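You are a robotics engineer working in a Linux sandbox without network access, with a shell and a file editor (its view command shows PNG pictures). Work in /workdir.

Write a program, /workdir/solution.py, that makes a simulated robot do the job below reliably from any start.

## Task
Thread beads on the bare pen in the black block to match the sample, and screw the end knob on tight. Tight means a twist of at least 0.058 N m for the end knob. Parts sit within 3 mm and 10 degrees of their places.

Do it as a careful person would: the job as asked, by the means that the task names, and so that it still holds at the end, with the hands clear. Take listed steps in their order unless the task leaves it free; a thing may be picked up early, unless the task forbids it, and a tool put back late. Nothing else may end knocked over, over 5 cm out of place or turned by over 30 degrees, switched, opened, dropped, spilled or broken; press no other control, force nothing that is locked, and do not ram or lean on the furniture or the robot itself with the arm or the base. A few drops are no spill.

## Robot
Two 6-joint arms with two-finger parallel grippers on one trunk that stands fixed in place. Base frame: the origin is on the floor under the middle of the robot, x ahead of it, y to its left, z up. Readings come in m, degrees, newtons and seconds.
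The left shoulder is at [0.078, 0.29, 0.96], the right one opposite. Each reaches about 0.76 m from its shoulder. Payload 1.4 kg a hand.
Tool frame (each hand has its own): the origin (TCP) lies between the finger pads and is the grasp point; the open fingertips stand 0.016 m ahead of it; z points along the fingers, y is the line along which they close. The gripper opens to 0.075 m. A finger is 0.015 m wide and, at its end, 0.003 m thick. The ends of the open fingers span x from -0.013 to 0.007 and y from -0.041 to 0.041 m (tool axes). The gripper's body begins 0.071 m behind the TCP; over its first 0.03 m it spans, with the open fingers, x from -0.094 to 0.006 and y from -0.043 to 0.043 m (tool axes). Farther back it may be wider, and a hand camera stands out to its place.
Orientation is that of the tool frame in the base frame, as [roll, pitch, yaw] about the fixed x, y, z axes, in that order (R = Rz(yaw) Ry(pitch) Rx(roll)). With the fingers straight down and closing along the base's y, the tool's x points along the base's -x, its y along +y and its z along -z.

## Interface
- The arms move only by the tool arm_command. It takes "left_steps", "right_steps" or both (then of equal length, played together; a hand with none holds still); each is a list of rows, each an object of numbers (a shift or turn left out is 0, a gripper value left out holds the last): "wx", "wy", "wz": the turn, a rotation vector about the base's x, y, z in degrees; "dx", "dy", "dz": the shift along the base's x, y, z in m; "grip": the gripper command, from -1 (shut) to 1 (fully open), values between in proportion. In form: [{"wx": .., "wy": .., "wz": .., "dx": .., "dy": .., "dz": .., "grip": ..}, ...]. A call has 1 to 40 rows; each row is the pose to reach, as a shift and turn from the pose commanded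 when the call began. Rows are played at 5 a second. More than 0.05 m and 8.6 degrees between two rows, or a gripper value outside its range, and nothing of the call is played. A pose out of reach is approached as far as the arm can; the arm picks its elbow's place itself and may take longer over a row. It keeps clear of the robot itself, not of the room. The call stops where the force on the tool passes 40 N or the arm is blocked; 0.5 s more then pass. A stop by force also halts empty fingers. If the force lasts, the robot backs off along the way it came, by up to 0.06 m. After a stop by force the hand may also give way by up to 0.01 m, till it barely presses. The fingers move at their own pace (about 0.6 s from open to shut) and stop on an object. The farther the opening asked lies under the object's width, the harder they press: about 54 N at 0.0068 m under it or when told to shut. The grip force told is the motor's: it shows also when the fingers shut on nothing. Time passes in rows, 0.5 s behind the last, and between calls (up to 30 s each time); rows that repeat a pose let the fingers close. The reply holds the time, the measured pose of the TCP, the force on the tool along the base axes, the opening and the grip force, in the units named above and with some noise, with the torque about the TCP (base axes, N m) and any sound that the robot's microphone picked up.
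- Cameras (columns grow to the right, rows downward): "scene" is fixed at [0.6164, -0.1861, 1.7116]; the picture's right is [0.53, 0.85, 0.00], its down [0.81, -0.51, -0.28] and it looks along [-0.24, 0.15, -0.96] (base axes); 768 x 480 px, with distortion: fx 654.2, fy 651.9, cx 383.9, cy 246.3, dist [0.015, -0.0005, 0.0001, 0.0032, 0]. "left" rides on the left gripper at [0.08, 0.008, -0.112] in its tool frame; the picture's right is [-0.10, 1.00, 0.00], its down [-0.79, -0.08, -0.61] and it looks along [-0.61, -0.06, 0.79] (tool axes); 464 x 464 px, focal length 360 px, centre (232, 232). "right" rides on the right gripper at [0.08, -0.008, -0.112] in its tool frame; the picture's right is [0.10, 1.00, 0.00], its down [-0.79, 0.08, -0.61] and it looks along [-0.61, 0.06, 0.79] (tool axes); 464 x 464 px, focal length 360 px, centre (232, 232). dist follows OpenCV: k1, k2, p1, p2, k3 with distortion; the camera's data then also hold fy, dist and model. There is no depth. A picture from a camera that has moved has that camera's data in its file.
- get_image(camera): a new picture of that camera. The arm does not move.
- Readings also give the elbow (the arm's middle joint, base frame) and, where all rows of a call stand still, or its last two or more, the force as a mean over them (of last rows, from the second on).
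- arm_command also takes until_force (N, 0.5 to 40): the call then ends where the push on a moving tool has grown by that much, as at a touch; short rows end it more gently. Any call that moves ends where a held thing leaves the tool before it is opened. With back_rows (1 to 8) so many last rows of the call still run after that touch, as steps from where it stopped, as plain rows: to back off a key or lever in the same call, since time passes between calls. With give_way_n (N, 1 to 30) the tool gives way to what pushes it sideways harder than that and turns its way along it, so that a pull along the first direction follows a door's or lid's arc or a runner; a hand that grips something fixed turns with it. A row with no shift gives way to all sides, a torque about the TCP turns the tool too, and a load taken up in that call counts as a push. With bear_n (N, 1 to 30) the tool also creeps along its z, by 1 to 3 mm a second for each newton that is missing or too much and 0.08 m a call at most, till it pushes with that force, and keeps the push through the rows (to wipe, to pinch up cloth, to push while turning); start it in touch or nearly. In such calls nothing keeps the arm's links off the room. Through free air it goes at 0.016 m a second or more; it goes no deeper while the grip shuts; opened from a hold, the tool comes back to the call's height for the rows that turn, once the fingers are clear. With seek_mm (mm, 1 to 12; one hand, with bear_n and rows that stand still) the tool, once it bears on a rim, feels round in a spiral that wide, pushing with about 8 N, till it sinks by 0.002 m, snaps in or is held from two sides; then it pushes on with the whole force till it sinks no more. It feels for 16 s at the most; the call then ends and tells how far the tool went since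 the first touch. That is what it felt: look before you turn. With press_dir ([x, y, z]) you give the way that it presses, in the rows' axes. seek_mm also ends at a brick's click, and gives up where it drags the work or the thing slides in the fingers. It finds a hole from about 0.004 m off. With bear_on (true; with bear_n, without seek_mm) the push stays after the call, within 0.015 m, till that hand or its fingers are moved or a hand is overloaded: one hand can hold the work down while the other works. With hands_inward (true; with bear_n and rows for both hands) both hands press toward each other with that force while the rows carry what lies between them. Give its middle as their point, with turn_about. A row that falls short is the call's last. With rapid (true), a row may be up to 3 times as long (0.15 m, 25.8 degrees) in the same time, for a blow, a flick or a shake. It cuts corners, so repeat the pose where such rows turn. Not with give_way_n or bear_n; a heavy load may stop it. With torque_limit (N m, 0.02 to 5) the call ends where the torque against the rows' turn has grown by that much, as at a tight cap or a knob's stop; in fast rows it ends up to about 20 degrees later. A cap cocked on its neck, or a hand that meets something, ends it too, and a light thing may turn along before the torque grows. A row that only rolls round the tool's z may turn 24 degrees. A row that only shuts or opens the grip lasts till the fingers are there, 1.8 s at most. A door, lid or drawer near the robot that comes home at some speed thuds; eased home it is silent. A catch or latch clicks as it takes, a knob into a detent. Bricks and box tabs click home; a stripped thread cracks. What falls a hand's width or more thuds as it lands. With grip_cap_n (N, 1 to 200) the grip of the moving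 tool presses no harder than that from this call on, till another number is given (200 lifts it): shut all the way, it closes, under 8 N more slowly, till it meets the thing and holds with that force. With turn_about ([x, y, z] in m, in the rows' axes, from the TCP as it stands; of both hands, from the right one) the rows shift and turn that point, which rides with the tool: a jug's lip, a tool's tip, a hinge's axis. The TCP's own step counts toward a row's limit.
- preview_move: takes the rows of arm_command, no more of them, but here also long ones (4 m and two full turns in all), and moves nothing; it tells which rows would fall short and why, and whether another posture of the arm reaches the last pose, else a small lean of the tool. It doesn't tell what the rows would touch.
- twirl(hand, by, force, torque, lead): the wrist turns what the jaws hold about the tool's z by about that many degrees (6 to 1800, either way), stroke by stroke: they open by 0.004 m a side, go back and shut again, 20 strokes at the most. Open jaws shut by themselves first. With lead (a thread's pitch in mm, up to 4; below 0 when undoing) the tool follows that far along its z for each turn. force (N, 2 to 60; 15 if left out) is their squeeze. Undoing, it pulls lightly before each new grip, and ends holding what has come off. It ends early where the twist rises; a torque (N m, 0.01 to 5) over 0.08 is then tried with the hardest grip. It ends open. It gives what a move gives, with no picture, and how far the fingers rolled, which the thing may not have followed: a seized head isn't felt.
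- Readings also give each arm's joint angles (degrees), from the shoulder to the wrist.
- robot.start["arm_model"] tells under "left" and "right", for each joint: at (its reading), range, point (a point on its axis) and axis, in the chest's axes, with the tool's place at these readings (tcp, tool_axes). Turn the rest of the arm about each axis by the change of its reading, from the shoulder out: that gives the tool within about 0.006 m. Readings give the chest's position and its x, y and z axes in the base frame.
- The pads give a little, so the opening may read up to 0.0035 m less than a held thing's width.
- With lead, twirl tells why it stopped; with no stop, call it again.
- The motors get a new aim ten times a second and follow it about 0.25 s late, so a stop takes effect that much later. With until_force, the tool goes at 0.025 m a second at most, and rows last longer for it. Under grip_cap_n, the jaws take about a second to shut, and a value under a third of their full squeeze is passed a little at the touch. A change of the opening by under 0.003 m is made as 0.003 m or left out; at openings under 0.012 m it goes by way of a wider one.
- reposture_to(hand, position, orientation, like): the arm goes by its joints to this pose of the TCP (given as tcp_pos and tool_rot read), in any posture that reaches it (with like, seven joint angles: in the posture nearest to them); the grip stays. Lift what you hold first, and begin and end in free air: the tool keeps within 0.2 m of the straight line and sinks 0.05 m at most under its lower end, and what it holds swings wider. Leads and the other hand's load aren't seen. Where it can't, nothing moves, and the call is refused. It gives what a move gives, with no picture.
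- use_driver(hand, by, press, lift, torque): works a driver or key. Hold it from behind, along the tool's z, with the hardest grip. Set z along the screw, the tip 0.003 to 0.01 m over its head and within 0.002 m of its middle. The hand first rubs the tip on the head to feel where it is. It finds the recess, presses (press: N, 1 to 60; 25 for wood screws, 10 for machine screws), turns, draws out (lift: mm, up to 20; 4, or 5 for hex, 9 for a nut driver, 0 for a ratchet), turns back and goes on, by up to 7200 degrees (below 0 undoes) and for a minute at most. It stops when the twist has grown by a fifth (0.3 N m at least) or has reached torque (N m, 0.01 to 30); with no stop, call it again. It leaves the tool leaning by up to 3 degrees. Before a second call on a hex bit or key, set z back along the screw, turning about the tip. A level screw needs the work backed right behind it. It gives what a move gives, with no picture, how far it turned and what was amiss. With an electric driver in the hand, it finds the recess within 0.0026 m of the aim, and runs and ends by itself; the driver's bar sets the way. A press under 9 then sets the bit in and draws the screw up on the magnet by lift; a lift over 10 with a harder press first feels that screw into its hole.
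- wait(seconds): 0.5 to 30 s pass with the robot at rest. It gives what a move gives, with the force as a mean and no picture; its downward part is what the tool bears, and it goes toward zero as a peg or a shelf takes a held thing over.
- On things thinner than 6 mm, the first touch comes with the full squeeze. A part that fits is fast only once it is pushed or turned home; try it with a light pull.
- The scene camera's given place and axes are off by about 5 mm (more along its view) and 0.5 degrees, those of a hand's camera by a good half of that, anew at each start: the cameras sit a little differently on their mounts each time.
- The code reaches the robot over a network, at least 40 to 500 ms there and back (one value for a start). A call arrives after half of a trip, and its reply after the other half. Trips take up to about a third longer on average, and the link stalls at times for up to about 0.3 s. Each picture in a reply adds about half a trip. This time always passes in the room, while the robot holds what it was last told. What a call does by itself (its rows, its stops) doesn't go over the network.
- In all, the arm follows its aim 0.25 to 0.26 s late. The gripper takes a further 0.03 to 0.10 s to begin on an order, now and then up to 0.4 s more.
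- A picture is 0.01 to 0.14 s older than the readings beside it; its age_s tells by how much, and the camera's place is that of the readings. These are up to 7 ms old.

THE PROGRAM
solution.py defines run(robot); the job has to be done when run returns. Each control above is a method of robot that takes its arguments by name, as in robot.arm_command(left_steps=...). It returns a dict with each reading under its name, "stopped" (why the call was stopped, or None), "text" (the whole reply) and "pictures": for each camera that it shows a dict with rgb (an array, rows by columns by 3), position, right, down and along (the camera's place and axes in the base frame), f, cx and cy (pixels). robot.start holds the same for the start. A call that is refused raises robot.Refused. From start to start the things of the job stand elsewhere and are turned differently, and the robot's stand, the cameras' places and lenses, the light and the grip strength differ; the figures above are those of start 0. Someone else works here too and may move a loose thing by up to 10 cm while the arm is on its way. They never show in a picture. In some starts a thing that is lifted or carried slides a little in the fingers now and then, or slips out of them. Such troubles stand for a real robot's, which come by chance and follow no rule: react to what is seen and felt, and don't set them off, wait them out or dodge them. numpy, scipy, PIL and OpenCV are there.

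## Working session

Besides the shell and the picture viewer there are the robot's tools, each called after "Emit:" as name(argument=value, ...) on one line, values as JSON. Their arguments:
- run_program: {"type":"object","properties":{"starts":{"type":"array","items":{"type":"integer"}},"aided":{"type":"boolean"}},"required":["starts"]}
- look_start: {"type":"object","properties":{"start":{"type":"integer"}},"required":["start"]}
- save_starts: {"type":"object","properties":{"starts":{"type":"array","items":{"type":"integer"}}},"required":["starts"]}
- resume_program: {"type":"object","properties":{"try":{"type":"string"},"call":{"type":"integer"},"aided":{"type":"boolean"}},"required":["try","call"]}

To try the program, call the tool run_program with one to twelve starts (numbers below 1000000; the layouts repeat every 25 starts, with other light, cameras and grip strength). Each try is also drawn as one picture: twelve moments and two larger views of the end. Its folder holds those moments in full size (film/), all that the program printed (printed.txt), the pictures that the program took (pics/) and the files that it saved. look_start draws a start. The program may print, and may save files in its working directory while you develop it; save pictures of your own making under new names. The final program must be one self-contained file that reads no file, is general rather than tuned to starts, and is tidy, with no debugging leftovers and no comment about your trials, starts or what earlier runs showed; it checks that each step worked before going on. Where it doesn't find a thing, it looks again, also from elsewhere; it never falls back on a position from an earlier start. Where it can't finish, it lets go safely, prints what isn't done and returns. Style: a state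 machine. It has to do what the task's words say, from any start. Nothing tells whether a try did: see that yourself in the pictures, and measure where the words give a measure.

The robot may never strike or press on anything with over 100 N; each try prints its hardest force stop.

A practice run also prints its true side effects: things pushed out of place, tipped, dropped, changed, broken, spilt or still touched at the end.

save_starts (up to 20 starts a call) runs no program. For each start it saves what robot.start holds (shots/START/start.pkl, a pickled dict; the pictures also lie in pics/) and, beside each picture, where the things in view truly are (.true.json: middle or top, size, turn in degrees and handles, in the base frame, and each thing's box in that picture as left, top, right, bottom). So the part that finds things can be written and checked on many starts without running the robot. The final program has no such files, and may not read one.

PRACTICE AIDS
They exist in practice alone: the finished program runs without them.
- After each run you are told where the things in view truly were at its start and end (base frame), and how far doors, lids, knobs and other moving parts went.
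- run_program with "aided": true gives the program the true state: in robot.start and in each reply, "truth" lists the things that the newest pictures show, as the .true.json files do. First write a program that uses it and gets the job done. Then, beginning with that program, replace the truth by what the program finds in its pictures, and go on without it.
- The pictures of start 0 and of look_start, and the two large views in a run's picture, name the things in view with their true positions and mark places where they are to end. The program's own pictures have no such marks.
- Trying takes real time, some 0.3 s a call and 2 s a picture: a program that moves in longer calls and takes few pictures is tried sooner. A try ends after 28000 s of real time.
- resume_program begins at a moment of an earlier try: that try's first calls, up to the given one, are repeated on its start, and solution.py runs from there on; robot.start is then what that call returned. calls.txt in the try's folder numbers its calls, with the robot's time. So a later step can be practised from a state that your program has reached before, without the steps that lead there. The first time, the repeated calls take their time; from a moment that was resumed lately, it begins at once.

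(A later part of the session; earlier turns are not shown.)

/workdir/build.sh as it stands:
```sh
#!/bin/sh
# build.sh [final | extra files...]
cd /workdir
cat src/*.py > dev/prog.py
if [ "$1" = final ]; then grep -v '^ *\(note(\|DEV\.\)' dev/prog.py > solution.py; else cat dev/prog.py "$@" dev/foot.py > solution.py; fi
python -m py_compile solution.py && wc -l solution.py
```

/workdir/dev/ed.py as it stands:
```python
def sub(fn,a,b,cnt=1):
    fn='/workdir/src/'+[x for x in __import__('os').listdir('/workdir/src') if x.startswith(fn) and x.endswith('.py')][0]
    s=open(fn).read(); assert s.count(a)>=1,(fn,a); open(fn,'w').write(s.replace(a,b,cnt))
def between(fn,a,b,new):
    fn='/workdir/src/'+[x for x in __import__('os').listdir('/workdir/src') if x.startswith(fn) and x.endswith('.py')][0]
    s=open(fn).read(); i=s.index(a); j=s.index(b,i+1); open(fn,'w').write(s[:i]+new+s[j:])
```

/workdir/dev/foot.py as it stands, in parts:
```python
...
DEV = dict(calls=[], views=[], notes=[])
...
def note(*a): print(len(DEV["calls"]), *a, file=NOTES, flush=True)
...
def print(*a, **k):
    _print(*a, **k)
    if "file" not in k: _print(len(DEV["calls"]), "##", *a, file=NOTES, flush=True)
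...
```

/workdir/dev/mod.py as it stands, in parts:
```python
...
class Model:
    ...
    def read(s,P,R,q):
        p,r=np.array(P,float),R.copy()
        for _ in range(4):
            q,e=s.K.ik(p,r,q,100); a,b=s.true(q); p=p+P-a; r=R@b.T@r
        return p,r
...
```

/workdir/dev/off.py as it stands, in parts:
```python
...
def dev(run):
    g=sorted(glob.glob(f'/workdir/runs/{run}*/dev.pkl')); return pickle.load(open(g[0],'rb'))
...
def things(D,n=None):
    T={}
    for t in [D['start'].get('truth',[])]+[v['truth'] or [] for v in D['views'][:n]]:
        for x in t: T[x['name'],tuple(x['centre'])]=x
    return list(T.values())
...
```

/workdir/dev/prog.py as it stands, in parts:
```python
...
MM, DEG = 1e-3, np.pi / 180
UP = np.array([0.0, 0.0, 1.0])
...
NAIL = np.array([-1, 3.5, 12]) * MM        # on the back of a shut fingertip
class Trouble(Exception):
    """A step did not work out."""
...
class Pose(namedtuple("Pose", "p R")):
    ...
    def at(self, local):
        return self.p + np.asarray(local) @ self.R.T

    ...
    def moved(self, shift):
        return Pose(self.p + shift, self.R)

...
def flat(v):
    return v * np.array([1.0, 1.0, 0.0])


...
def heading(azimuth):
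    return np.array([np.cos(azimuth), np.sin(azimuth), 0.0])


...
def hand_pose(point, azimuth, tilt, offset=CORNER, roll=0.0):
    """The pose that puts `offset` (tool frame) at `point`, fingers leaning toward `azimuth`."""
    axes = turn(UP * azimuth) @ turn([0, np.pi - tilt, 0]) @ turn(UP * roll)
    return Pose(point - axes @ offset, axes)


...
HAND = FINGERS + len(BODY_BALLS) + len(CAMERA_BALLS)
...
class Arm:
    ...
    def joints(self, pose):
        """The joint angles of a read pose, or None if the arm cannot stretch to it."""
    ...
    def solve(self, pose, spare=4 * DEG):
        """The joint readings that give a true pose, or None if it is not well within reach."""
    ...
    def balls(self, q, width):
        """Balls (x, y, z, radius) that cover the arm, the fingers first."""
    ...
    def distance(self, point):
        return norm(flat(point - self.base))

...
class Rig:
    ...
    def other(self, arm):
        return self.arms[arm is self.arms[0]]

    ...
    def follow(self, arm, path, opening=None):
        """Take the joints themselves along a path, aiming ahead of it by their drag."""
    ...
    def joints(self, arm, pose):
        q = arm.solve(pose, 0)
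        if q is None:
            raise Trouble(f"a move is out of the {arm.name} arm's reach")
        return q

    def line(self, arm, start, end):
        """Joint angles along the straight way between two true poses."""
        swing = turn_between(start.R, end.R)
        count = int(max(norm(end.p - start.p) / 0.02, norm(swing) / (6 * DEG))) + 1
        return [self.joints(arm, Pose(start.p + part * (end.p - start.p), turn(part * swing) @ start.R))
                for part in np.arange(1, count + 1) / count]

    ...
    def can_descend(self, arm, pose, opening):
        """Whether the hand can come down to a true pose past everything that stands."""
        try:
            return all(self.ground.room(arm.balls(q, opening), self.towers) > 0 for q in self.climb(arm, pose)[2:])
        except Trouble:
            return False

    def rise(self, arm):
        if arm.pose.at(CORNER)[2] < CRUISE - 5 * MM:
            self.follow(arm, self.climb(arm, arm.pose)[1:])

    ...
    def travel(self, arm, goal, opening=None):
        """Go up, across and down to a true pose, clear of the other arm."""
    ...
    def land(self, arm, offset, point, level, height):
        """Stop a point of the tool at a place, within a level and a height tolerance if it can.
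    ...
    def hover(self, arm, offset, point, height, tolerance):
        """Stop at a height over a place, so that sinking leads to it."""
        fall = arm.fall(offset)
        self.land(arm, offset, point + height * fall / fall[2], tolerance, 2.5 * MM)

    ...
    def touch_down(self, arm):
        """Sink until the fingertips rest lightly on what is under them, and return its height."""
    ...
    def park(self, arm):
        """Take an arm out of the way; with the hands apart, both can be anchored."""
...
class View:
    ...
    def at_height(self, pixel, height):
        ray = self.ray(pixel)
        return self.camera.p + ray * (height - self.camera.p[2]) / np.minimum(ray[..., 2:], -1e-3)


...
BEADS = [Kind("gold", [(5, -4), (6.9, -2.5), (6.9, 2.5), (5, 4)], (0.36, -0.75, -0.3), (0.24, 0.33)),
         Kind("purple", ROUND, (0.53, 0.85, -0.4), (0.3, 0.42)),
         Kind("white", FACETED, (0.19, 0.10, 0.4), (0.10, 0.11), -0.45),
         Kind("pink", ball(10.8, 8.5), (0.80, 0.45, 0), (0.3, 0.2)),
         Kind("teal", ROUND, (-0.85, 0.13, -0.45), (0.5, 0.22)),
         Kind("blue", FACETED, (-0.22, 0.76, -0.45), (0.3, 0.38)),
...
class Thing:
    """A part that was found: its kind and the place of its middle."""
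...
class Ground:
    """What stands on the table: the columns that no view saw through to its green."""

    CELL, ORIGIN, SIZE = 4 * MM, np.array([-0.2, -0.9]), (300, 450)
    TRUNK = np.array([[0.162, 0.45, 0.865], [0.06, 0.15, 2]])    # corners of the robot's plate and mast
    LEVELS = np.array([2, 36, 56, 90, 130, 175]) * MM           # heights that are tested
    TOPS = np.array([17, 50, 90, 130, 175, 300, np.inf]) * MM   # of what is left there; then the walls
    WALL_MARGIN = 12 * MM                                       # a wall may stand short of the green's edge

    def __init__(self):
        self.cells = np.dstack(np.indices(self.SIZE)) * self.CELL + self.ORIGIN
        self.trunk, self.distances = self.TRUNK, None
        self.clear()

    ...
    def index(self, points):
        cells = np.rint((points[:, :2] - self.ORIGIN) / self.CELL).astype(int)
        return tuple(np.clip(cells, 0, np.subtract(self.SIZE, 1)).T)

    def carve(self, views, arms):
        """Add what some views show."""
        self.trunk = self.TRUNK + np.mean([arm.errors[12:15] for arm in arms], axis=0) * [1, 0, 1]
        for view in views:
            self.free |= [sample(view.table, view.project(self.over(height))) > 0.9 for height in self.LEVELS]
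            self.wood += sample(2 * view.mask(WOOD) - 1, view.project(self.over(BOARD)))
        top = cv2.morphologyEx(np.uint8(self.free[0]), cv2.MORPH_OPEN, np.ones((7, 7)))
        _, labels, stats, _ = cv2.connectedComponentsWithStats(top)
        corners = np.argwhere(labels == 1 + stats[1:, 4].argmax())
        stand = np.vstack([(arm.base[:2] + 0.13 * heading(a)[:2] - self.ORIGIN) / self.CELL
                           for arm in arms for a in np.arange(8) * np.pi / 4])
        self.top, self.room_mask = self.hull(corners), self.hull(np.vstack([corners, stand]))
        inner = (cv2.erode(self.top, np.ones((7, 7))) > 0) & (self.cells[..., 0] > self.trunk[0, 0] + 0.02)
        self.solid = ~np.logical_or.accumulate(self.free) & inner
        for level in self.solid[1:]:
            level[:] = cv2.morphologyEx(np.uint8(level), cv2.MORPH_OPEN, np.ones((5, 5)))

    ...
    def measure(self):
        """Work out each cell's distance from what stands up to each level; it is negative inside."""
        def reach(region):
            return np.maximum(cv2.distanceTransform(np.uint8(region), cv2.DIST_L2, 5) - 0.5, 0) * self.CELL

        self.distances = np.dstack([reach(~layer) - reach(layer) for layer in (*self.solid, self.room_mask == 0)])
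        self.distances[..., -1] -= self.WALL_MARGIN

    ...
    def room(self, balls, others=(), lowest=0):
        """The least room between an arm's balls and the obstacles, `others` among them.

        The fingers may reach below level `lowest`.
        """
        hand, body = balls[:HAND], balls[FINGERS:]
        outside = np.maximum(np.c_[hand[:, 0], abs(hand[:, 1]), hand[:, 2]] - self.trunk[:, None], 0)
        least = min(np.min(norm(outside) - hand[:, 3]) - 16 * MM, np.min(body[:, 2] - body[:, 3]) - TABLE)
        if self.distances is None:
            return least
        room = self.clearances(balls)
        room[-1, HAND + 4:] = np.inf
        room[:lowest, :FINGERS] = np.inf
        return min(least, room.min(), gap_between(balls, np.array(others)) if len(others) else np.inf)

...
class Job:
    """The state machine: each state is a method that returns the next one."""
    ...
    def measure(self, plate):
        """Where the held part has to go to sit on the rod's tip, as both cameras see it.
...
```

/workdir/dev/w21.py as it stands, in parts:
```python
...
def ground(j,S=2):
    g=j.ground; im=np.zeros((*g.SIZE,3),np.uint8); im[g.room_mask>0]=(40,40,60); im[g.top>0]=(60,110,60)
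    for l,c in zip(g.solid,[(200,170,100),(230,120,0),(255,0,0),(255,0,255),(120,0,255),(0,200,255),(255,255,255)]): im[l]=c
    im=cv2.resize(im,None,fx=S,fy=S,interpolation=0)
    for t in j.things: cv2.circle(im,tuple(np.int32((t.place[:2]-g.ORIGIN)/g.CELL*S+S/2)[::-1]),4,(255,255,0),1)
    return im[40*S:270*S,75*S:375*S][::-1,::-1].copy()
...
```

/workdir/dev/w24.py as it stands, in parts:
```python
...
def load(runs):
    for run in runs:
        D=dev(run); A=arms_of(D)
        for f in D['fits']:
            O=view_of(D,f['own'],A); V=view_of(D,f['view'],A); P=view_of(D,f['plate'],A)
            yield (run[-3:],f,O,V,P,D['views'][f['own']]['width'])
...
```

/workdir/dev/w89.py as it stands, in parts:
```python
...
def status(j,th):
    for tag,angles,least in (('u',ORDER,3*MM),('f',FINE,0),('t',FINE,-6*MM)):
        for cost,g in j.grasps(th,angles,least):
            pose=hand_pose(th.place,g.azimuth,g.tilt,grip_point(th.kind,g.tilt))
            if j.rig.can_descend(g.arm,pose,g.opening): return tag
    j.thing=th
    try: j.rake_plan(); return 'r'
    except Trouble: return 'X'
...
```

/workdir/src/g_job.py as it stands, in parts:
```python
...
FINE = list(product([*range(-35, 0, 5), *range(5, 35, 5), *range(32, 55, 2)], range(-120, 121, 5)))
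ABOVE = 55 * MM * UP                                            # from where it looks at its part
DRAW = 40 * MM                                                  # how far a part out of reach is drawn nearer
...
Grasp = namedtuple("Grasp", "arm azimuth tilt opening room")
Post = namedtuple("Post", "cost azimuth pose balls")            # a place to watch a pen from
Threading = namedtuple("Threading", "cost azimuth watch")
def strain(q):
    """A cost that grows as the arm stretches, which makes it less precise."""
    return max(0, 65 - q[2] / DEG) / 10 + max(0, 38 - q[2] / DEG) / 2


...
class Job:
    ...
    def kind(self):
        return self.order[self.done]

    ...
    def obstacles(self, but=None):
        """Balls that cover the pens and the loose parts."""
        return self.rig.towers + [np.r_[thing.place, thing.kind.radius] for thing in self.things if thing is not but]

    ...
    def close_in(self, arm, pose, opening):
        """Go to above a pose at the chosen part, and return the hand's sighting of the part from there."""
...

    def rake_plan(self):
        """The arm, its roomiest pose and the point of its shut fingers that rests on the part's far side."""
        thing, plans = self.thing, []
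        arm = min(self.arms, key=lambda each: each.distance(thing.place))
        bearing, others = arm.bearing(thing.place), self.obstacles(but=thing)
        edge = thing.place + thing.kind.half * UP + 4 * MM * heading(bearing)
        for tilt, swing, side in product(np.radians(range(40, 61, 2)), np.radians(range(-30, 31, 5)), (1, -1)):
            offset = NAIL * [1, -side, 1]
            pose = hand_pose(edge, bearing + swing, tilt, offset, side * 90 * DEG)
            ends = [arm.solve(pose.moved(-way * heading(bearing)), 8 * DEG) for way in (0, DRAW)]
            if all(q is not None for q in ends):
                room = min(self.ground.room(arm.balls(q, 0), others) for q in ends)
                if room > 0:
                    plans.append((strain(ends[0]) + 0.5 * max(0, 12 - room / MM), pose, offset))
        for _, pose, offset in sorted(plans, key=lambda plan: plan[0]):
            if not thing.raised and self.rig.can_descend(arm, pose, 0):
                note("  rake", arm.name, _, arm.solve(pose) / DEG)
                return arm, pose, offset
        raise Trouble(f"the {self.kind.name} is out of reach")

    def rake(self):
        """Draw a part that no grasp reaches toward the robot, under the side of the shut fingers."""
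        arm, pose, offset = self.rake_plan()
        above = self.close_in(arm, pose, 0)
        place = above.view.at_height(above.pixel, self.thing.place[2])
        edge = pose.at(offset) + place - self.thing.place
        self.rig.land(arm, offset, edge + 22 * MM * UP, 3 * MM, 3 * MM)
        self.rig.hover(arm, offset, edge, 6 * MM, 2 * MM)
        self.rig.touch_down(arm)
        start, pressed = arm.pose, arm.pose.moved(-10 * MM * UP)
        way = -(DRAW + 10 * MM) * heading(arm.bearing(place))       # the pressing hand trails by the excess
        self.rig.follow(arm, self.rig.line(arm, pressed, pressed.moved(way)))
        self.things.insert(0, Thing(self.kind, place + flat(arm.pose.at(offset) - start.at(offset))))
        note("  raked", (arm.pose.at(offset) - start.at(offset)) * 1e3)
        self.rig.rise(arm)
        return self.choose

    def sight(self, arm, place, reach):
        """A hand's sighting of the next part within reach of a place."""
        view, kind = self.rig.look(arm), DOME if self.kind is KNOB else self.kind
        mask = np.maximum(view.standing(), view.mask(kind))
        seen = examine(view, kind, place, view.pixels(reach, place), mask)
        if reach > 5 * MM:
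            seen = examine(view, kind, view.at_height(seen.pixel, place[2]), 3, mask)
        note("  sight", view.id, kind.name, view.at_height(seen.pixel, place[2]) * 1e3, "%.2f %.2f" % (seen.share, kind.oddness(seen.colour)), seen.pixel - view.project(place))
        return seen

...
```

```bash
cd /workdir/dev; head -c 400 ../runs/067_start24/printed.txt; echo; cat > w92.py <<'EOF'
from off import *
j=pickle.load(open('jobs/048_start324.pkl','rb')); arm=j.arms[1]; print(j.ground.trunk*1e3); arm.errors[:]=0
for tilt,z,x in ((-40,.785,.157),(-40,.805,.166),(-40,.825,.166),(-40,.865,.161),(-55,.755,.133),(-55,.785,.155),(-55,.805,.166),(-55,.845,.166)):
    pose=hand_pose(np.array([x,-0.277,z]),0,tilt*DEG,NAIL*[1,-1,1],90*DEG); b=arm.balls(arm.joints(pose),0)[:HAND]
    print(tilt,z,x,[round(1e3*np.min(np.hypot(np.maximum(b[:,0]-.162,0),np.maximum(np.maximum(b[:,2]-.865,bot-b[:,2]),0))-b[:,3]),1) for bot in (.79,.795,.8,.805,.81)])
EOF
python w92.py | sed 's/np.float64//g'
```

```text
-40 0.755 right hand would fall short: row 16, 17, 18, 19 (row 16: the arm would meet the robot's body; short by 0.007 m and 0.0 degrees; no clear posture reaches the last pose from here)
-40 0.785 right hand would fall short: row 15, 16, 17, 18, 19 (row 15: the arm would meet the robot's body; short by 0.007 m and 0.0 degrees; no clear posture reaches the last pose from here)
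-40 0.805 right hand
[[ 161.97  450.    863.35]
 [  59.97  150.   1998.35]]
-40 0.785 0.157 [(-3.0), (0.7), (1.7), (2.7), (6.0)]
-40 0.805 0.166 [(2.2), (2.2), (2.2), (3.1), (6.0)]
-40 0.825 0.166 [(2.2), (2.2), (2.2), (2.2), (2.2)]
-40 0.865 0.161 [(-2.0), (-2.0), (-2.0), (-2.0), (-2.0)]
-55 0.755 0.133 [(-0.3), (0.8), (1.8), (2.8), (5.1)]
-55 0.785 0.155 [(-2.7), (2.3), (3.8), (6.2), (10.0)]
-55 0.805 0.166 [(1.5), (1.5), (1.5), (2.5), (6.5)]
-55 0.845 0.166 [(1.5), (1.5), (1.5), (1.5), (1.5)]
```

```bash
cd /workdir/dev; cp -r ../src /workdir/dev/src_candidate3; python - <<'EOF'
from ed import *
sub('f','''    TRUNK = np.array([[0.162, 0.45, 0.865], [0.06, 0.15, 2]])    # corners of the robot's plate and mast
''','''    TRUNK = np.array([[0.162, 0.45, 0.8, 0.865], [0.06, 0.15, 0, 2]])    # plate and mast: front, side, bottom, top
''')
sub('f','''        self.trunk = self.TRUNK + np.mean([arm.errors[12:15] for arm in arms], axis=0) * [1, 0, 1]
''','''        self.trunk = self.TRUNK + np.mean([arm.errors[[12, 13, 14, 14]] for arm in arms], axis=0) * [1, 0, 1, 1]
''')
sub('f','''        outside = np.maximum(np.c_[hand[:, 0], abs(hand[:, 1]), hand[:, 2]] - self.trunk[:, None], 0)
''','''        beyond_faces = np.c_[hand[:, 0], abs(hand[:, 1]), hand[:, 2], hand[:, 2]] - self.trunk[:, None]
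        outside = np.maximum(beyond_faces * [1, 1, -1, 1], 0)
''')
s=open('/workdir/src/g_job.py').read()
a=s.index('    def rake_plan(self):'); b=s.index('    def sight(self, arm, place, reach):')
s=s[:a]+'''    def rake_plan(self):
        """The roomiest way to rest the side of the shut fingers on the part's edge and draw it into easier reach."""
        thing, plans, others = self.thing, [], self.obstacles(but=self.thing)
        lean = np.sign(min(arm.distance(thing.place) for arm in self.arms) - 0.3)
        for arm, (tilt, swing), side in product(self.arms, np.radians(RAKING), (1, -1)):
            bearing, offset = arm.bearing(thing.place), NAIL * [1, -side * lean, 1]
            onward = lean * heading(bearing)
            edge = thing.place + thing.kind.half * UP + 4 * MM * onward
            pose = hand_pose(edge, bearing + swing, lean * tilt, offset, side * 90 * DEG)
            ends = [arm.solve(pose.moved(-way * onward), 8 * DEG) for way in (0, DRAW)]
            if all(q is not None for q in ends):
                room = min(self.ground.room(arm.balls(q, 0), others) for q in ends)
                if room > -6 * MM:
                    cost = strain(ends[0]) + np.interp(room / MM, [-6, 0, 12], [30, 6, 0])
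                    plans.append(Raking(cost, arm, pose, offset, -DRAW * onward))
        for plan in sorted(plans, key=lambda each: each.cost):
            if not thing.raised and self.rig.can_descend(plan.arm, plan.pose.moved(plan.way), 0):
                note("  rake", plan.arm.name, plan.cost, plan.arm.solve(plan.pose) / DEG)
                return plan
        raise Trouble(f"the {self.kind.name} is out of reach")

    def rake(self):
        """Draw a part that no grasp reaches toward the robot, or out from under the robot's plate."""
        _, arm, pose, offset, way = self.rake_plan()
        above = self.close_in(arm, pose.moved(way), 0)
        place = above.view.at_height(above.pixel, self.thing.place[2])
        edge = pose.at(offset) + place - self.thing.place
        if arm.distance(place + way) < arm.distance(place):
            self.rig.land(arm, offset, edge + 22 * MM * UP, 3 * MM, 3 * MM)
            self.rig.hover(arm, offset, edge, 6 * MM, 2 * MM)
            self.rig.touch_down(arm)
            depth = 10 * MM
        else:                           # the plate leaves no room for a run-up, and the folded arm is stiff
            self.rig.land(arm, offset, edge + way + 8 * MM * UP, 2 * MM, 2 * MM)
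            self.rig.follow(arm, self.rig.line(arm, arm.pose, arm.pose.moved(-way)))
            depth = (arm.pose.at(offset) - edge)[2] + 3 * MM
        start, pressed = arm.pose, arm.pose.moved(-depth * UP)
        drawn = pressed.moved(1.25 * way)                       # the pressing hand trails by the excess
        self.rig.follow(arm, self.rig.line(arm, start, pressed) + self.rig.line(arm, pressed, drawn))
        self.things.insert(0, Thing(self.kind, place + flat(arm.pose.at(offset) - start.at(offset))))
        note("  raked", (arm.pose.at(offset) - start.at(offset)) * 1e3, (start.at(offset) - edge) * 1e3, DEV['calls'][-1][2][arm.name + '_contact_force'])
        self.rig.rise(arm)
        return self.choose

'''+s[b:]
s=s.replace('''ABOVE = 55''','''RAKING = list(product(range(40, 67, 2), range(-40, 41, 5)))
ABOVE = 55''').replace('''Post = namedtuple(''','''Raking = namedtuple("Raking", "cost arm pose offset way")
Post = namedtuple(''')
open('/workdir/src/g_job.py','w').write(s)
EOF
cd ..; ./build.sh >/dev/null; cd dev
sed -i 's/j=pickle.load(open(f,.rb.)); run=f\[5:-4\]; g=j.ground; g.measure()/j=pickle.load(open(f,"rb")); run=f[5:-4]; g=j.ground; g.trunk=g.TRUNK+np.mean([a.errors[[12,13,14,14]] for a in j.arms],axis=0)*[1,0,1,1]; g.measure()/' w89.py
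sed -i "s/    try: j.rake_plan(); return 'r'/    try: p=j.rake_plan(); print('   rake',th.kind.name,np.round(th.place[:2]*1e3),p.arm.name,round(p.cost,1),np.round(p.arm.solve(p.pose)\/DEG)); return 'r'/" w89.py
time timeout 570 python w89.py 10
```

```text
   rake pink [750.  53.] left 6.1 [17. 85. 37.  0. 93. 97.]
   rake pink [753.  76.] left 2.6 [ 17.  83.  39.   2.  98. 100.]
   rake pink [754.  91.] left 5.1 [ 17.  86.  34.   8. 106.  99.]
   rake pink [760. 105.] left 6.2 [ 15.  85.  38.   2. 102.  95.]
   rake gold [749. -36.] right 7.8 [ 20.  87.  38.  -5.  72. -99.]
   rake gold [743.  -2.] right 13.8 [ 24.  91.  29.  -1. 103. 100.]
   rake gold [ 175. -355.] right 0.8 [-16.  48. 121.  60. 112.  71.]
   rake gold [ 138. -451.] right 22.4 [-62.  54. 105.  72. 108.  76.]
   rake knob [762. -54.] right 11.5 [ 19.  94.  29.  -7. 104.  96.]
   rake knob [748. -95.] right 1.2 [ 16.  83.  53. -20.  76. -96.]
   rake knob [733.   7.] right 11.2 [ 24.  91.  33.  -6.  76. -97.]
   rake knob [728.  21.] right 12.6 [ 26.  92.  31.  -5.  76. -97.]
   rake gold [724.  -2.] right 24.1 [ 24.  87.  44. -12. 104.  98.]
   rake gold [724. -74.] right 23.1 [ 20.  79.  59. -16. 109. 102.]
   rake gold [733.  41.] left 8.2 [ 21.  85.  37.   6. 105.  96.]
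   rake gold [720.  -5.] right 8.7 [  20.   87.   37.    1.   56. -109.]
   rake gold [ 176. -439.] right 0.0 [ -25.   47.  117.   64.   98. -101.]
   rake gold [ 182. -329.] right 0.1 [-19.  42. 125.  57.  98.  78.]
   rake gold [ 184. -184.] right 0.0 [ 18.  40. 126.  54.  80. 101.]
Counter({'u': 1134, 'r': 19, 'f': 12, 'X': 6, 't': 1})
10 gold [747.  12.] X pen [185.  11.]
14 white [663.  47.] X pen [214.  35.]
15 gold [ 149. -342.] X pen [-283.  -64.]
15 gold [ 152. -436.] X pen [-280. -158.]
23 knob [768. -24.] X pen [ 210. -134.]
23 knob [754.   5.] X pen [ 196. -106.]
real	1m2.376s
user	2m1.968s
sys	0m0.265s
```

```bash
cd /workdir/dev; cat > w93.py <<'EOF'
from off import *
prog.note=lambda *a: None
j=pickle.load(open('jobs/048_start324.pkl','rb')); g=j.ground; g.trunk=g.TRUNK+np.mean([a.errors[[12,13,14,14]] for a in j.arms],axis=0)*[1,0,1,1]; g.measure()
for kind in (BEADS[3],BEADS[0]):
  for x in (0.145,0.15,0.155,0.16,0.17,0.18):
    j.thing=Thing(kind,np.array([x,-0.277,kind.levels[0]])); j.order=[kind]; j.done=0; t=time.time()
    try: p=j.rake_plan(); print(kind.name,x,p.arm.name,round(p.cost,1),np.round(p.arm.solve(p.pose)/DEG),round(time.time()-t,1))
    except Trouble as e: print(kind.name,x,e)
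EOF
python w93.py
cat > x_rake.py <<'EOF'


_advance = Job.advance
def advance(s):
    state = _advance(s)
    return s.finish if getattr(s, "raked", 0) or s.done >= 4 else state
Job.advance = advance
_rake = Job.rake
def rake(s):
    state = _rake(s); s.raked = 1
    return state
Job.rake = rake
_read = Job.read_sample
def read_sample(s):
    state = _read(s)
    near = min(s.things, key=lambda t: t.place[0]); far = max(s.things, key=lambda t: min(a.distance(t.place) for a in s.arms))
    thing = near if near.place[0] < 0.213 else far if min(a.distance(far.place) for a in s.arms) > 0.68 else None
    if thing:
        print("forced rake", thing.kind.name, thing.place * 1e3)
        s.order.remove(thing.kind); s.order.insert(0, thing.kind); s.thing = thing
        return s.rake
    return state
Job.read_sample = read_sample
EOF
cd ..; ./build.sh dev/x_rake.py
```

```text
pink 0.145 the pink is out of reach
pink 0.15 the pink is out of reach
pink 0.155 right 17.7 [ 14.  54. 121.  66.  75. -81.] 1.1
pink 0.16 right 7.3 [ 13.  52. 122.  65.  75. -80.] 1.1
pink 0.17 right 3.4 [ 15.  49. 122.  63.  77. -81.] 1.0
pink 0.18 right 0.0 [ 15.  46. 123.  62.  77. -80.] 1.0
gold 0.145 the gold is out of reach
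gold 0.15 right 8.5 [ 15.  53. 123.  62.  75. -80.] 1.1
gold 0.155 right 5.3 [ 14.  52. 124.  61.  75. -80.] 1.0
gold 0.16 right 4.5 [ 14.  50. 124.  60.  75. -79.] 1.0
gold 0.17 right 2.1 [ 13.  47. 125.  58.  75. -78.] 1.0
gold 0.18 right 0.1 [ 15.  42. 128.  54.  78. -78.] 1.0
1771 solution.py
```

Emit:
run_program(starts=[2024,2108,2112,2115,2110,2123], aided=true)

```text
start 2024: the program ran to its end; ended at 569 s after 207 calls; force stops 0; side effects: none; picture: runs/068_start2024/film.png
truly, at the start (base frame, m): gold spacer bead middle [0.362, -0.092, 0.744], turned 177.0 degrees; purple round bead middle [0.365, -0.306, 0.747], turned 129.0 degrees; white faceted bead middle [0.41, -0.448, 0.745], turned 149.0 degrees; pink melon bead middle [0.228, -0.21, 0.748], turned 70.0 degrees; teal round bead middle [0.293, -0.173, 0.747], turned 64.0 degrees; gold spacer bead middle [0.361, -0.163, 0.744], turned -169.0 degrees; end knob middle [0.402, -0.198, 0.748], turned 53.0 degrees; pin board middle [0.325, -0.353, 0.747], turned -135.0 degrees; blue faceted bead middle [0.343, -0.371, 0.755], turned -135.0 degrees; bare pen middle [0.439, -0.284, 0.822], turned -135.0 degrees; pen block middle [0.439, -0.284, 0.764], turned -135.0 degrees; pin board middle [0.508, -0.169, 0.747], turned -135.0 degrees; yellow round bead middle [0.564, -0.224, 0.757], turned -135.0 degrees
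truly, at the end (base frame, m): gold spacer bead middle [0.362, -0.092, 0.744], turned 177.0 degrees; purple round bead middle [0.437, -0.284, 0.835], turned -158.0 degrees; white faceted bead middle [0.436, -0.284, 0.847], turned -85.0 degrees; pink melon bead middle [0.436, -0.284, 0.86], turned 37.0 degrees; teal round bead middle [0.293, -0.173, 0.747], turned 64.0 degrees; gold spacer bead middle [0.438, -0.284, 0.824], turned -121.0 degrees; end knob middle [0.402, -0.198, 0.748], turned 53.0 degrees
sample: gold, purple, white, pink, teal, gold, knob
the gold is on the rod
the purple is on the rod
the white is on the rod
the pink is on the rod
not done: threading the teal, threading the gold, threading the knob, tightening the knob, the check against the sample
calls 207 views 64 real 267 cpu 21 rss 296 (-1, -1) (-1, -1)

start 2108: the program ran to its end; ended at 323 s after 107 calls; force stops 0; side effects: none; picture: runs/068_start2108/film.png
truly, at the start (base frame, m): gold spacer bead middle [0.33, -0.266, 0.744], turned -60.0 degrees; purple round bead middle [0.361, -0.303, 0.747], turned 173.0 degrees; white faceted bead middle [0.262, -0.255, 0.745], turned -122.0 degrees; pink melon bead middle [0.336, -0.146, 0.748], turned 110.0 degrees; teal round bead middle [0.2, -0.429, 0.747], turned 66.0 degrees; gold spacer bead middle [0.412, -0.032, 0.744], turned -76.0 degrees; end knob middle [0.286, -0.177, 0.748], turned -48.0 degrees; blue faceted bead middle [0.343, -0.371, 0.755], turned -135.0 degrees; pin board middle [0.325, -0.353, 0.747], turned -135.0 degrees; bare pen middle [0.439, -0.284, 0.822], turned -135.0 degrees; pen block middle [0.439, -0.284, 0.764], turned -135.0 degrees; yellow round bead middle [0.564,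 -0.224, 0.757], turned -135.0 degrees; pin board middle [0.508, -0.169, 0.747], turned -135.0 degrees
truly, at the end (base frame, m): gold spacer bead middle [0.33, -0.266, 0.744], turned -60.0 degrees; purple round bead middle [0.361, -0.303, 0.747], turned 173.0 degrees; white faceted bead middle [0.262, -0.255, 0.745], turned -122.0 degrees; pink melon bead middle [0.336, -0.146, 0.748], turned 110.0 degrees; teal round bead middle [0.439, -0.284, 0.827], turned -126.0 degrees; gold spacer bead middle [0.412, -0.032, 0.744], turned -76.0 degrees; end knob middle [0.286, -0.177, 0.748], turned -48.0 degrees
sample: gold, purple, white, pink, teal, gold, knob
forced rake teal [ 204.1 -429.4  747. ]
the teal is on the rod
not done: threading the gold, threading the purple, threading the white, threading the pink, threading the gold, threading the knob, tightening the knob, the check against the sample
calls 107 views 37 real 150 cpu 16 rss 294 (-1, -1) (-1, -1)

start 2112: the program ran to its end; ended at 301 s after 105 calls; force stops 0; side effects: none; picture: runs/068_start2112/film.png
truly, at the start (base frame, m): gold spacer bead middle [0.221, -0.375, 0.744], turned -118.0 degrees; purple round bead middle [0.299, -0.249, 0.747], turned -26.0 degrees; white faceted bead middle [0.357, -0.409, 0.755], turned -130.0 degrees; pink melon bead middle [0.497, -0.348, 0.748], turned 24.0 degrees; teal round bead middle [0.352, -0.289, 0.747], turned 77.0 degrees; gold spacer bead middle [0.536, -0.061, 0.744], turned -76.0 degrees; end knob middle [0.355, -0.19, 0.748], turned 61.0 degrees; pin board middle [0.325, -0.353, 0.747], turned -135.0 degrees; blue faceted bead middle [0.343, -0.371, 0.755], turned -135.0 degrees; bare pen middle [0.439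, -0.284, 0.822], turned -135.0 degrees; pen block middle [0.439, -0.284, 0.764], turned -135.0 degrees; pin board middle [0.508, -0.169, 0.747], turned -135.0 degrees; yellow round bead middle [0.564, -0.224, 0.757], turned -135.0 degrees
truly, at the end (base frame, m): gold spacer bead middle [0.255, -0.401, 0.744], turned -103.0 degrees; purple round bead middle [0.299, -0.249, 0.747], turned -26.0 degrees; white faceted bead middle [0.357, -0.409, 0.755], turned -130.0 degrees; pink melon bead middle [0.497, -0.348, 0.748], turned 24.0 degrees; teal round bead middle [0.352, -0.289, 0.747], turned 77.0 degrees; gold spacer bead middle [0.437, -0.283, 0.824], turned -40.0 degrees; end knob middle [0.355, -0.19, 0.748], turned 61.0 degrees
sample: gold, purple, white, pink, teal, gold, knob
forced rake gold [ 210.  -375.2  744. ]
the gold is on the rod
not done: threading the purple, threading the white, threading the pink, threading the teal, threading the gold, threading the knob, tightening the knob, the check against the sample
calls 105 views 37 real 137 cpu 16 rss 295 (-1, -1) (-1, -1)

start 2115: the program ran to its end; ended at 546 s after 195 calls; force stops 0; side effects: none; picture: runs/068_start2115/film.png
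truly, at the start (base frame, m): gold spacer bead middle [0.222, -0.398, 0.744], turned 16.0 degrees; purple round bead middle [0.55, -0.292, 0.747], turned -154.0 degrees; white faceted bead middle [0.307, -0.207, 0.745], turned 103.0 degrees; pink melon bead middle [0.371, -0.24, 0.748], turned -25.0 degrees; teal round bead middle [0.386, -0.329, 0.747], turned -18.0 degrees; gold spacer bead middle [0.474, -0.376, 0.744], turned 161.0 degrees; end knob middle [0.513, -0.044, 0.748], turned 65.0 degrees; blue faceted bead middle [0.343, -0.371, 0.755], turned -135.0 degrees; bare pen middle [0.439, -0.284, 0.822], turned -135.0 degrees; pin board middle [0.324, -0.353, 0.747], turned -135.0 degrees; pen block middle [0.439, -0.284, 0.764], turned -135.0 degrees; pin board middle [0.508, -0.169, 0.747], turned -135.0 degrees; yellow round bead middle [0.564, -0.224, 0.757], turned -135.0 degrees
truly, at the end (base frame, m): gold spacer bead middle [0.222, -0.398, 0.744], turned 16.0 degrees; purple round bead middle [0.437, -0.284, 0.835], turned -113.0 degrees; white faceted bead middle [0.437, -0.284, 0.847], turned 112.0 degrees; pink melon bead middle [0.437, -0.284, 0.86], turned 27.0 degrees; teal round bead middle [0.386, -0.329, 0.747], turned -18.0 degrees; gold spacer bead middle [0.437, -0.284, 0.824], turned -147.0 degrees; end knob middle [0.513, -0.044, 0.748], turned 65.0 degrees
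sample: gold, purple, white, pink, teal, gold, knob
the gold is on the rod
the purple is on the rod
the white is on the rod
the pink is on the rod
not done: threading the teal, threading the gold, threading the knob, tightening the knob, the check against the sample
calls 195 views 62 real 259 cpu 21 rss 294 (-1, -1) (-1, -1)

start 2110: the program ran to its end; ended at 414 s after 149 calls; force stops 0; side effects: none; picture: runs/068_start2110/film.png
truly, at the start (base frame, m): gold spacer bead middle [0.734, -0.038, 0.744], turned -95.0 degrees; purple round bead middle [0.38, 0.067, 0.747], turned 104.0 degrees; white faceted bead middle [0.482, 0.04, 0.745], turned -123.0 degrees; pink melon bead middle [0.469, -0.022, 0.748], turned -44.0 degrees; teal round bead middle [0.371, -0.079, 0.747], turned 6.0 degrees; gold spacer bead middle [0.661, 0.0, 0.744], turned -124.0 degrees; end knob middle [0.416, -0.056, 0.748], turned -157.0 degrees; pin board middle [0.529, -0.12, 0.747], turned -90.0 degrees; pin board middle [0.529, 0.14, 0.747], turned -90.0 degrees; blue faceted bead middle [0.555, -0.12, 0.755], turned -90.0 degrees; bare pen middle [0.561, 0.01, 0.822], turned -90.0 degrees; pen block middle [0.561, 0.01, 0.764], turned -90.0 degrees; yellow round bead middle [0.607, 0.14, 0.757], turned -90.0 degrees; sample stand middle [0.605, 0.252, 0.823], turned -50.0 degrees; sliding lid middle [0.516, 0.412, 0.749], turned 0.0 degrees
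truly, at the end (base frame, m): gold spacer bead middle [0.56, 0.01, 0.824], turned -75.0 degrees; purple round bead middle [0.38, 0.067, 0.747], turned 104.0 degrees; white faceted bead middle [0.482, 0.04, 0.745], turned -123.0 degrees; pink melon bead middle [0.469, -0.022, 0.748], turned -44.0 degrees; teal round bead middle [0.371, -0.079, 0.747], turned 6.0 degrees; gold spacer bead middle [0.661, 0.0, 0.744], turned -124.0 degrees; end knob middle [0.416, -0.056, 0.748], turned -157.0 degrees
sample: gold, purple, white, pink, teal, gold, knob
forced rake gold [731.8 -48.2 744. ]
pick: a place is out of the right arm's reach
the gold is on the rod
not done: threading the purple, threading the white, threading the pink, threading the teal, threading the gold, threading the knob, tightening the knob, the check against the sample
calls 149 views 49 real 180 cpu 19 rss 294 (-1, -1) (-1, -1)

start 2123: the program ran to its end; ended at 939 s after 308 calls; force stops 0; side effects: none; picture: runs/068_start2123/film.png
truly, at the start (base frame, m): gold spacer bead middle [0.467, 0.161, 0.744], turned 157.0 degrees; purple round bead middle [0.548, 0.212, 0.747], turned 56.0 degrees; white faceted bead middle [0.431, -0.087, 0.745], turned -147.0 degrees; pink melon bead middle [0.428, 0.121, 0.748], turned 150.0 degrees; teal round bead middle [0.5, 0.353, 0.747], turned 84.0 degrees; gold spacer bead middle [0.586, 0.043, 0.744], turned -161.0 degrees; end knob middle [0.705, -0.036, 0.748], turned -112.0 degrees; pin board middle [0.529, -0.02, 0.747], turned -90.0 degrees; blue faceted bead middle [0.555, -0.02, 0.755], turned -90.0 degrees; sliding lid middle [0.516, 0.512, 0.749], turned 0.0 degrees; bare pen middle [0.561, 0.11, 0.822],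 turned -90.0 degrees; pen block middle [0.561, 0.11, 0.764], turned -90.0 degrees
truly, at the end (base frame, m): purple round bead middle [0.548, 0.212, 0.747], turned 56.0 degrees; white faceted bead middle [0.431, -0.087, 0.745], turned -147.0 degrees; pink melon bead middle [0.428, 0.121, 0.748], turned 150.0 degrees; teal round bead middle [0.5, 0.353, 0.747], turned 84.0 degrees; end knob middle [0.378, 0.025, 0.748], turned -80.0 degrees
sample: gold, purple, white, pink, teal, gold, knob
forced rake knob [706.2 -36.5 747.5]
align: the top bead is not in its place
align: the top bead is not in its place
align: the top bead is not in its place
align: the top bead is not in its place
align: the top bead is not in its place
align: the top bead is not in its place
align: the top bead is not in its place
align: the top bead is not in its place
align: the top bead is not in its place
not done: threading the knob, threading the gold, threading the purple, threading the white, threading the pink, threading the teal, threading the gold, tightening the knob, the check against the sample
calls 308 views 90 real 439 cpu 26 rss 296 (-1, -1) (-1, -1)
```

```bash
cd /workdir; for r in 2108 2112 2110 2123; do echo == $r; grep -A14 "forced rake" runs/068_start$r/notes.txt | cut -c1-150; done; cd dev; cat > w94.py <<'EOF'
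from off import *
for run,name in [a.split(':') for a in sys.argv[1:]]:
    D=dev(run); last=None; print(run)
    for i,(fn,k,r) in enumerate(D['calls'][:int(100)]):
        s=[(t['centre'],t.get('tilt')) for t in r.get('truth') or [] if t['name'].startswith(name) and 0.74<t['centre'][2]<0.76]
        if s and s!=last and i>60: last=s; print('  ',i+1,s,r.get('right_contact_force'))
EOF
python w94.py 068_start2108:teal 068_start2112:gold 068_start2110:gold 068_start2123:end | cut -c1-150
```

```text
== 2108
63 ## forced rake teal [ 204.1 -429.4  747. ]
63   rake right 0.0 [-50.3  42.5 113.5  60.2  69.3 -61.7]
66   sight 28 teal [ 203.5 -428.8  747. ] 1.00 0.47 [ 1.3 -1.2]
67     land [-0.9  0.2 -0.4] [-0.6 -0.1  0. ]
69   raked [ 34.8 -32.3  -8. ] [-1.4  3.   7.3] [-2.6, 1.8, 1.9]
70   chose [ 238.3 -461.1  747. ] right -50.0 35.0 37.8 room 13.9
73   sight 29 teal [ 228.5 -459.3  747. ] 0.72 0.27 [-21.3  -4.5]
74     land [ 0.8 -1.  -0.5] [ 1.2 -1.3  0. ]
75     land [-0.4 -0.9 -1. ] [ 0.5 -1.4  0. ]
76     touch 0.77 742.3 [-0.6, -0.2, 2.5]
77     touch 0.56 740.1 [-0.9, 0.5, 5.1]
78     touch 0.06 740.0 [-2.1, 1.5, 5.6]
79   sight 30 teal [ 228.5 -459.6  747. ] 1.00 0.16 [0.  0.3]
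80     land [ 0.9  1.1 -0.1] [1. 1. 0.]
81     land [0.1 0.6 0.8] [-0.6  1.   0. ]
== 2112
65 ## forced rake gold [ 210.  -375.2  744. ]
65   rake right 0.0 [-30.5  42.6 117.2  57.2  70.8 -70.8]
68   sight 28 gold [ 207.5 -370.8  744. ] 1.00 0.16 [ 7.7 -0.7]
69     land [-1.   1.5 -0.6] [-0.5  1.2  0. ]
71   raked [ 43.5 -21.6  -9.1] [-1.4  0.5  8.8] [-3.4, 0.6, 2.3]
72   chose [524.6 -62.3 744. ] right 0.0 35.0 34.800000000000004 room 38.7
75   sight 29 gold [523.  -62.5 744. ] 1.00 0.38 [ 1.7 -2.2]
76     land [ 0.8 -2.1 -1.7] [ 1.4 -1.8  0. ]
77     land [-1.2 -1.3 -0.3] [-1.  -1.2  0. ]
78     touch 0.53 739.8 [-5.6, -1.6, 4.6]
79     touch 0.06 739.1 [-3.3, -2.9, 4.4]
80   sight 30 gold [521.3 -62.3 743.1] 1.00 1.39 [ 2.4 -2.2]
81     land [-2.1  0.1 -2.5] [-1.1  0.5  0. ]
82     land [ 1.2 -0.7  0.6] [ 0.9 -0.8  0. ]
85   thread 59.99999999999999 135.292453189404 1.9372358507304408 0.3095581849559991
== 2110
65 ## forced rake gold [731.8 -48.2 744. ]
65   rake right 2.6190251104991673 [  19.2   83.2   38.8    7.3   68.8 -103.7]
68   sight 28 gold [731.3 -49.4 744. ] 1.00 0.20 [ 1.7 -0.2]
69     land [ 0.3 -3.2 -1.9] [ 0.8 -3.   0. ]
70     land [ 0.5 -1.   0.3] [ 0.4 -1.   0. ]
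71     land [-0.9  0.2 -1.5] [-0.5  0.3  0. ]
72     touch 0.68 746.9 [-5.0, -2.1, 2.7]
73     touch 0.57 746.4 [4.0, 1.8, 0.8]
74     touch 0.22 744.7 [-1.2, -0.5, 1.5]
75   raked [-38.9 -13.6   2. ] [ 3.   0.5 -3.6] [6.2, 2.3, -1.9]
76   chose [692.4 -63.  744. ] right -20.0 48.0 34.800000000000004 room 17.0
79   sight 29 gold [701.2 -65.3 744. ] 0.94 0.30 [-6.9 10.1]
80     land [-0.2 -3.8 -4.8] [ 1.  -3.2  0. ]
81     land [ 0.5 -0.3  0.3] [ 0.4 -0.3  0. ]
82     land [0.  0.6 0.9] [-0.2  0.4  0. ]
== 2123
62 ## forced rake knob [706.2 -36.5 747.5]
62   rake right 0.2516563953402837 [ 19.1  78.5  62.5 -26.1  91.6  91. ]
65   sight 28 dome [705.2 -37.5 747.5] 0.88 0.16 [-1.2  2.1]
66     land [-0.5 -3.3 -2.6] [ 0.2 -3.1  0. ]
67     land [-1.6 -0.  -6.7] [0.1 0.6 0. ]
68     land [-0.8  1.5 -2.6] [-0.2  1.7  0. ]
69     land [2.  0.1 5.8] [ 0.4 -0.5  0. ]
70     land [-0.3 -2.2 -4.1] [ 0.7 -1.8  0. ]
71     land [ 0.  -0.9 -0.6] [ 0.2 -0.9  0. ]
72     touch 0.82 755.6 [-3.2, -1.2, 2.3]
73     touch 0.58 755.4 [-2.8, -1.4, 4.1]
74   raked [-41.3 -15.    1.8] [ 0.9  1.1 -1.2] [4.9, 3.0, -2.4]
75   chose [664.  -52.5 747.5] left 0.0 51.0 35.0 room 10.3
79   sight 29 dome [673.9 -49.4 747.5] 0.62 0.47 [20.4  7.2]
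80     land [ 0.4  4.1 -2.7] [1.  3.7 0. ]
068_start2108
   62 [([0.2, -0.429, 0.747], 0)] None
   69 [([0.226, -0.459, 0.747], 0)] [-2.6, 1.8, 1.9]
   70 [([0.226, -0.46, 0.747], 0)] [-0.3, 3.3, -3.2]
   82 [([0.226, -0.459, 0.747], 0)] [-0.4, 0.7, -0.6]
068_start2112
   62 [([0.221, -0.375, 0.744], 0), ([0.536, -0.061, 0.744], 0)] None
   71 [([0.255, -0.401, 0.744], 0), ([0.536, -0.061, 0.744], 0)] [-3.4, 0.6, 2.3]
   83 [([0.255, -0.401, 0.744], 0), ([0.535, -0.06, 0.744], 0)] [-4.8, -2.4, 1.8]
   84 [([0.255, -0.401, 0.744], 0), ([0.536, -0.06, 0.744], 0)] [-5.4, -0.9, 0.4]
   85 [([0.255, -0.401, 0.744], 0)] [0.2, -1.0, -1.9]
068_start2110
   62 [([0.734, -0.038, 0.744], 0), ([0.661, 0.0, 0.744], 0)] None
   72 [([0.734, -0.038, 0.744], 3), ([0.661, 0.0, 0.744], 0)] [-5.0, -2.1, 2.7]
   73 [([0.735, -0.038, 0.745], 18), ([0.661, 0.0, 0.744], 0)] [4.0, 1.8, 0.8]
   74 [([0.734, -0.038, 0.744], 3), ([0.661, 0.0, 0.744], 0)] [-1.2, -0.5, 1.5]
   75 [([0.703, -0.054, 0.744], 0), ([0.661, 0.0, 0.744], 0)] [6.2, 2.3, -1.9]
068_start2123
   62 [([0.705, -0.036, 0.748], 0)] [2.2, 1.0, 3.7]
   72 [([0.705, -0.036, 0.748], 1)] [-3.2, -1.2, 2.3]
   73 [([0.706, -0.036, 0.748], 4)] [-2.8, -1.4, 4.1]
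   74 [([0.673, -0.048, 0.748], 0)] [4.9, 3.0, -2.4]
   75 [([0.672, -0.048, 0.748], 0)] [-0.8, 1.1, -2.5]
   94 [([0.674, -0.047, 0.748], 0)] [1.1, 0.3, 0.1]
```

```bash
cd /workdir/dev; python - <<'EOF'
from ed import *
sub('g','''        self.things.insert(0, Thing(self.kind, place + flat(arm.pose.at(offset) - start.at(offset))))
''','''        shift = 0.8 * flat(arm.pose.at(offset) - start.at(offset))      # and the part slips behind the hand
        self.things.insert(0, Thing(self.kind, place + shift))
''')
EOF
cat > x_shove.py <<'EOF'


_advance = Job.advance
def advance(s):
    state = _advance(s)
    return s.finish if all(t.place[0] > 0.2 for t in s.things) else state
Job.advance = advance
_read = Job.read_sample
def read_sample(s):
    _read(s)
    thing = min(s.things, key=lambda t: t.place[0])
    s.order.remove(thing.kind); s.order.insert(0, thing.kind); s.thing = thing
    plan = s.rake_plan(); arm = plan.arm; b = heading(arm.bearing(thing.place))
    way = -b * (thing.place[0] - 0.16) / b[0]; tip = np.array([-1, 0, 16]) * MM
    at = thing.place + b * (thing.kind.radius + 8 * MM) + 1 * MM * UP
    pose = hand_pose(at, arm.bearing(thing.place), -48 * DEG, tip, 90 * DEG * np.sign(plan.offset[1]))
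    s.rig.park(s.rig.other(arm)); s.rig.travel(arm, pose.moved(30 * MM * UP), 0)
    s.rig.land(arm, tip, at, 1 * MM, 1 * MM)
    start = arm.pose
    s.rig.follow(arm, s.rig.line(arm, start, start.moved(way - 8 * MM * b)))
    s.rig.follow(arm, s.rig.line(arm, arm.pose, start.moved(5 * MM * UP)))
    s.rig.rise(arm); s.things.remove(thing)
    print("shoved", thing.kind.name, thing.place * 1e3, "to", (thing.place + way) * 1e3)
    return s.search
Job.read_sample = read_sample
EOF
cd ..; ./build.sh dev/x_shove.py
```

```text
1774 solution.py
```

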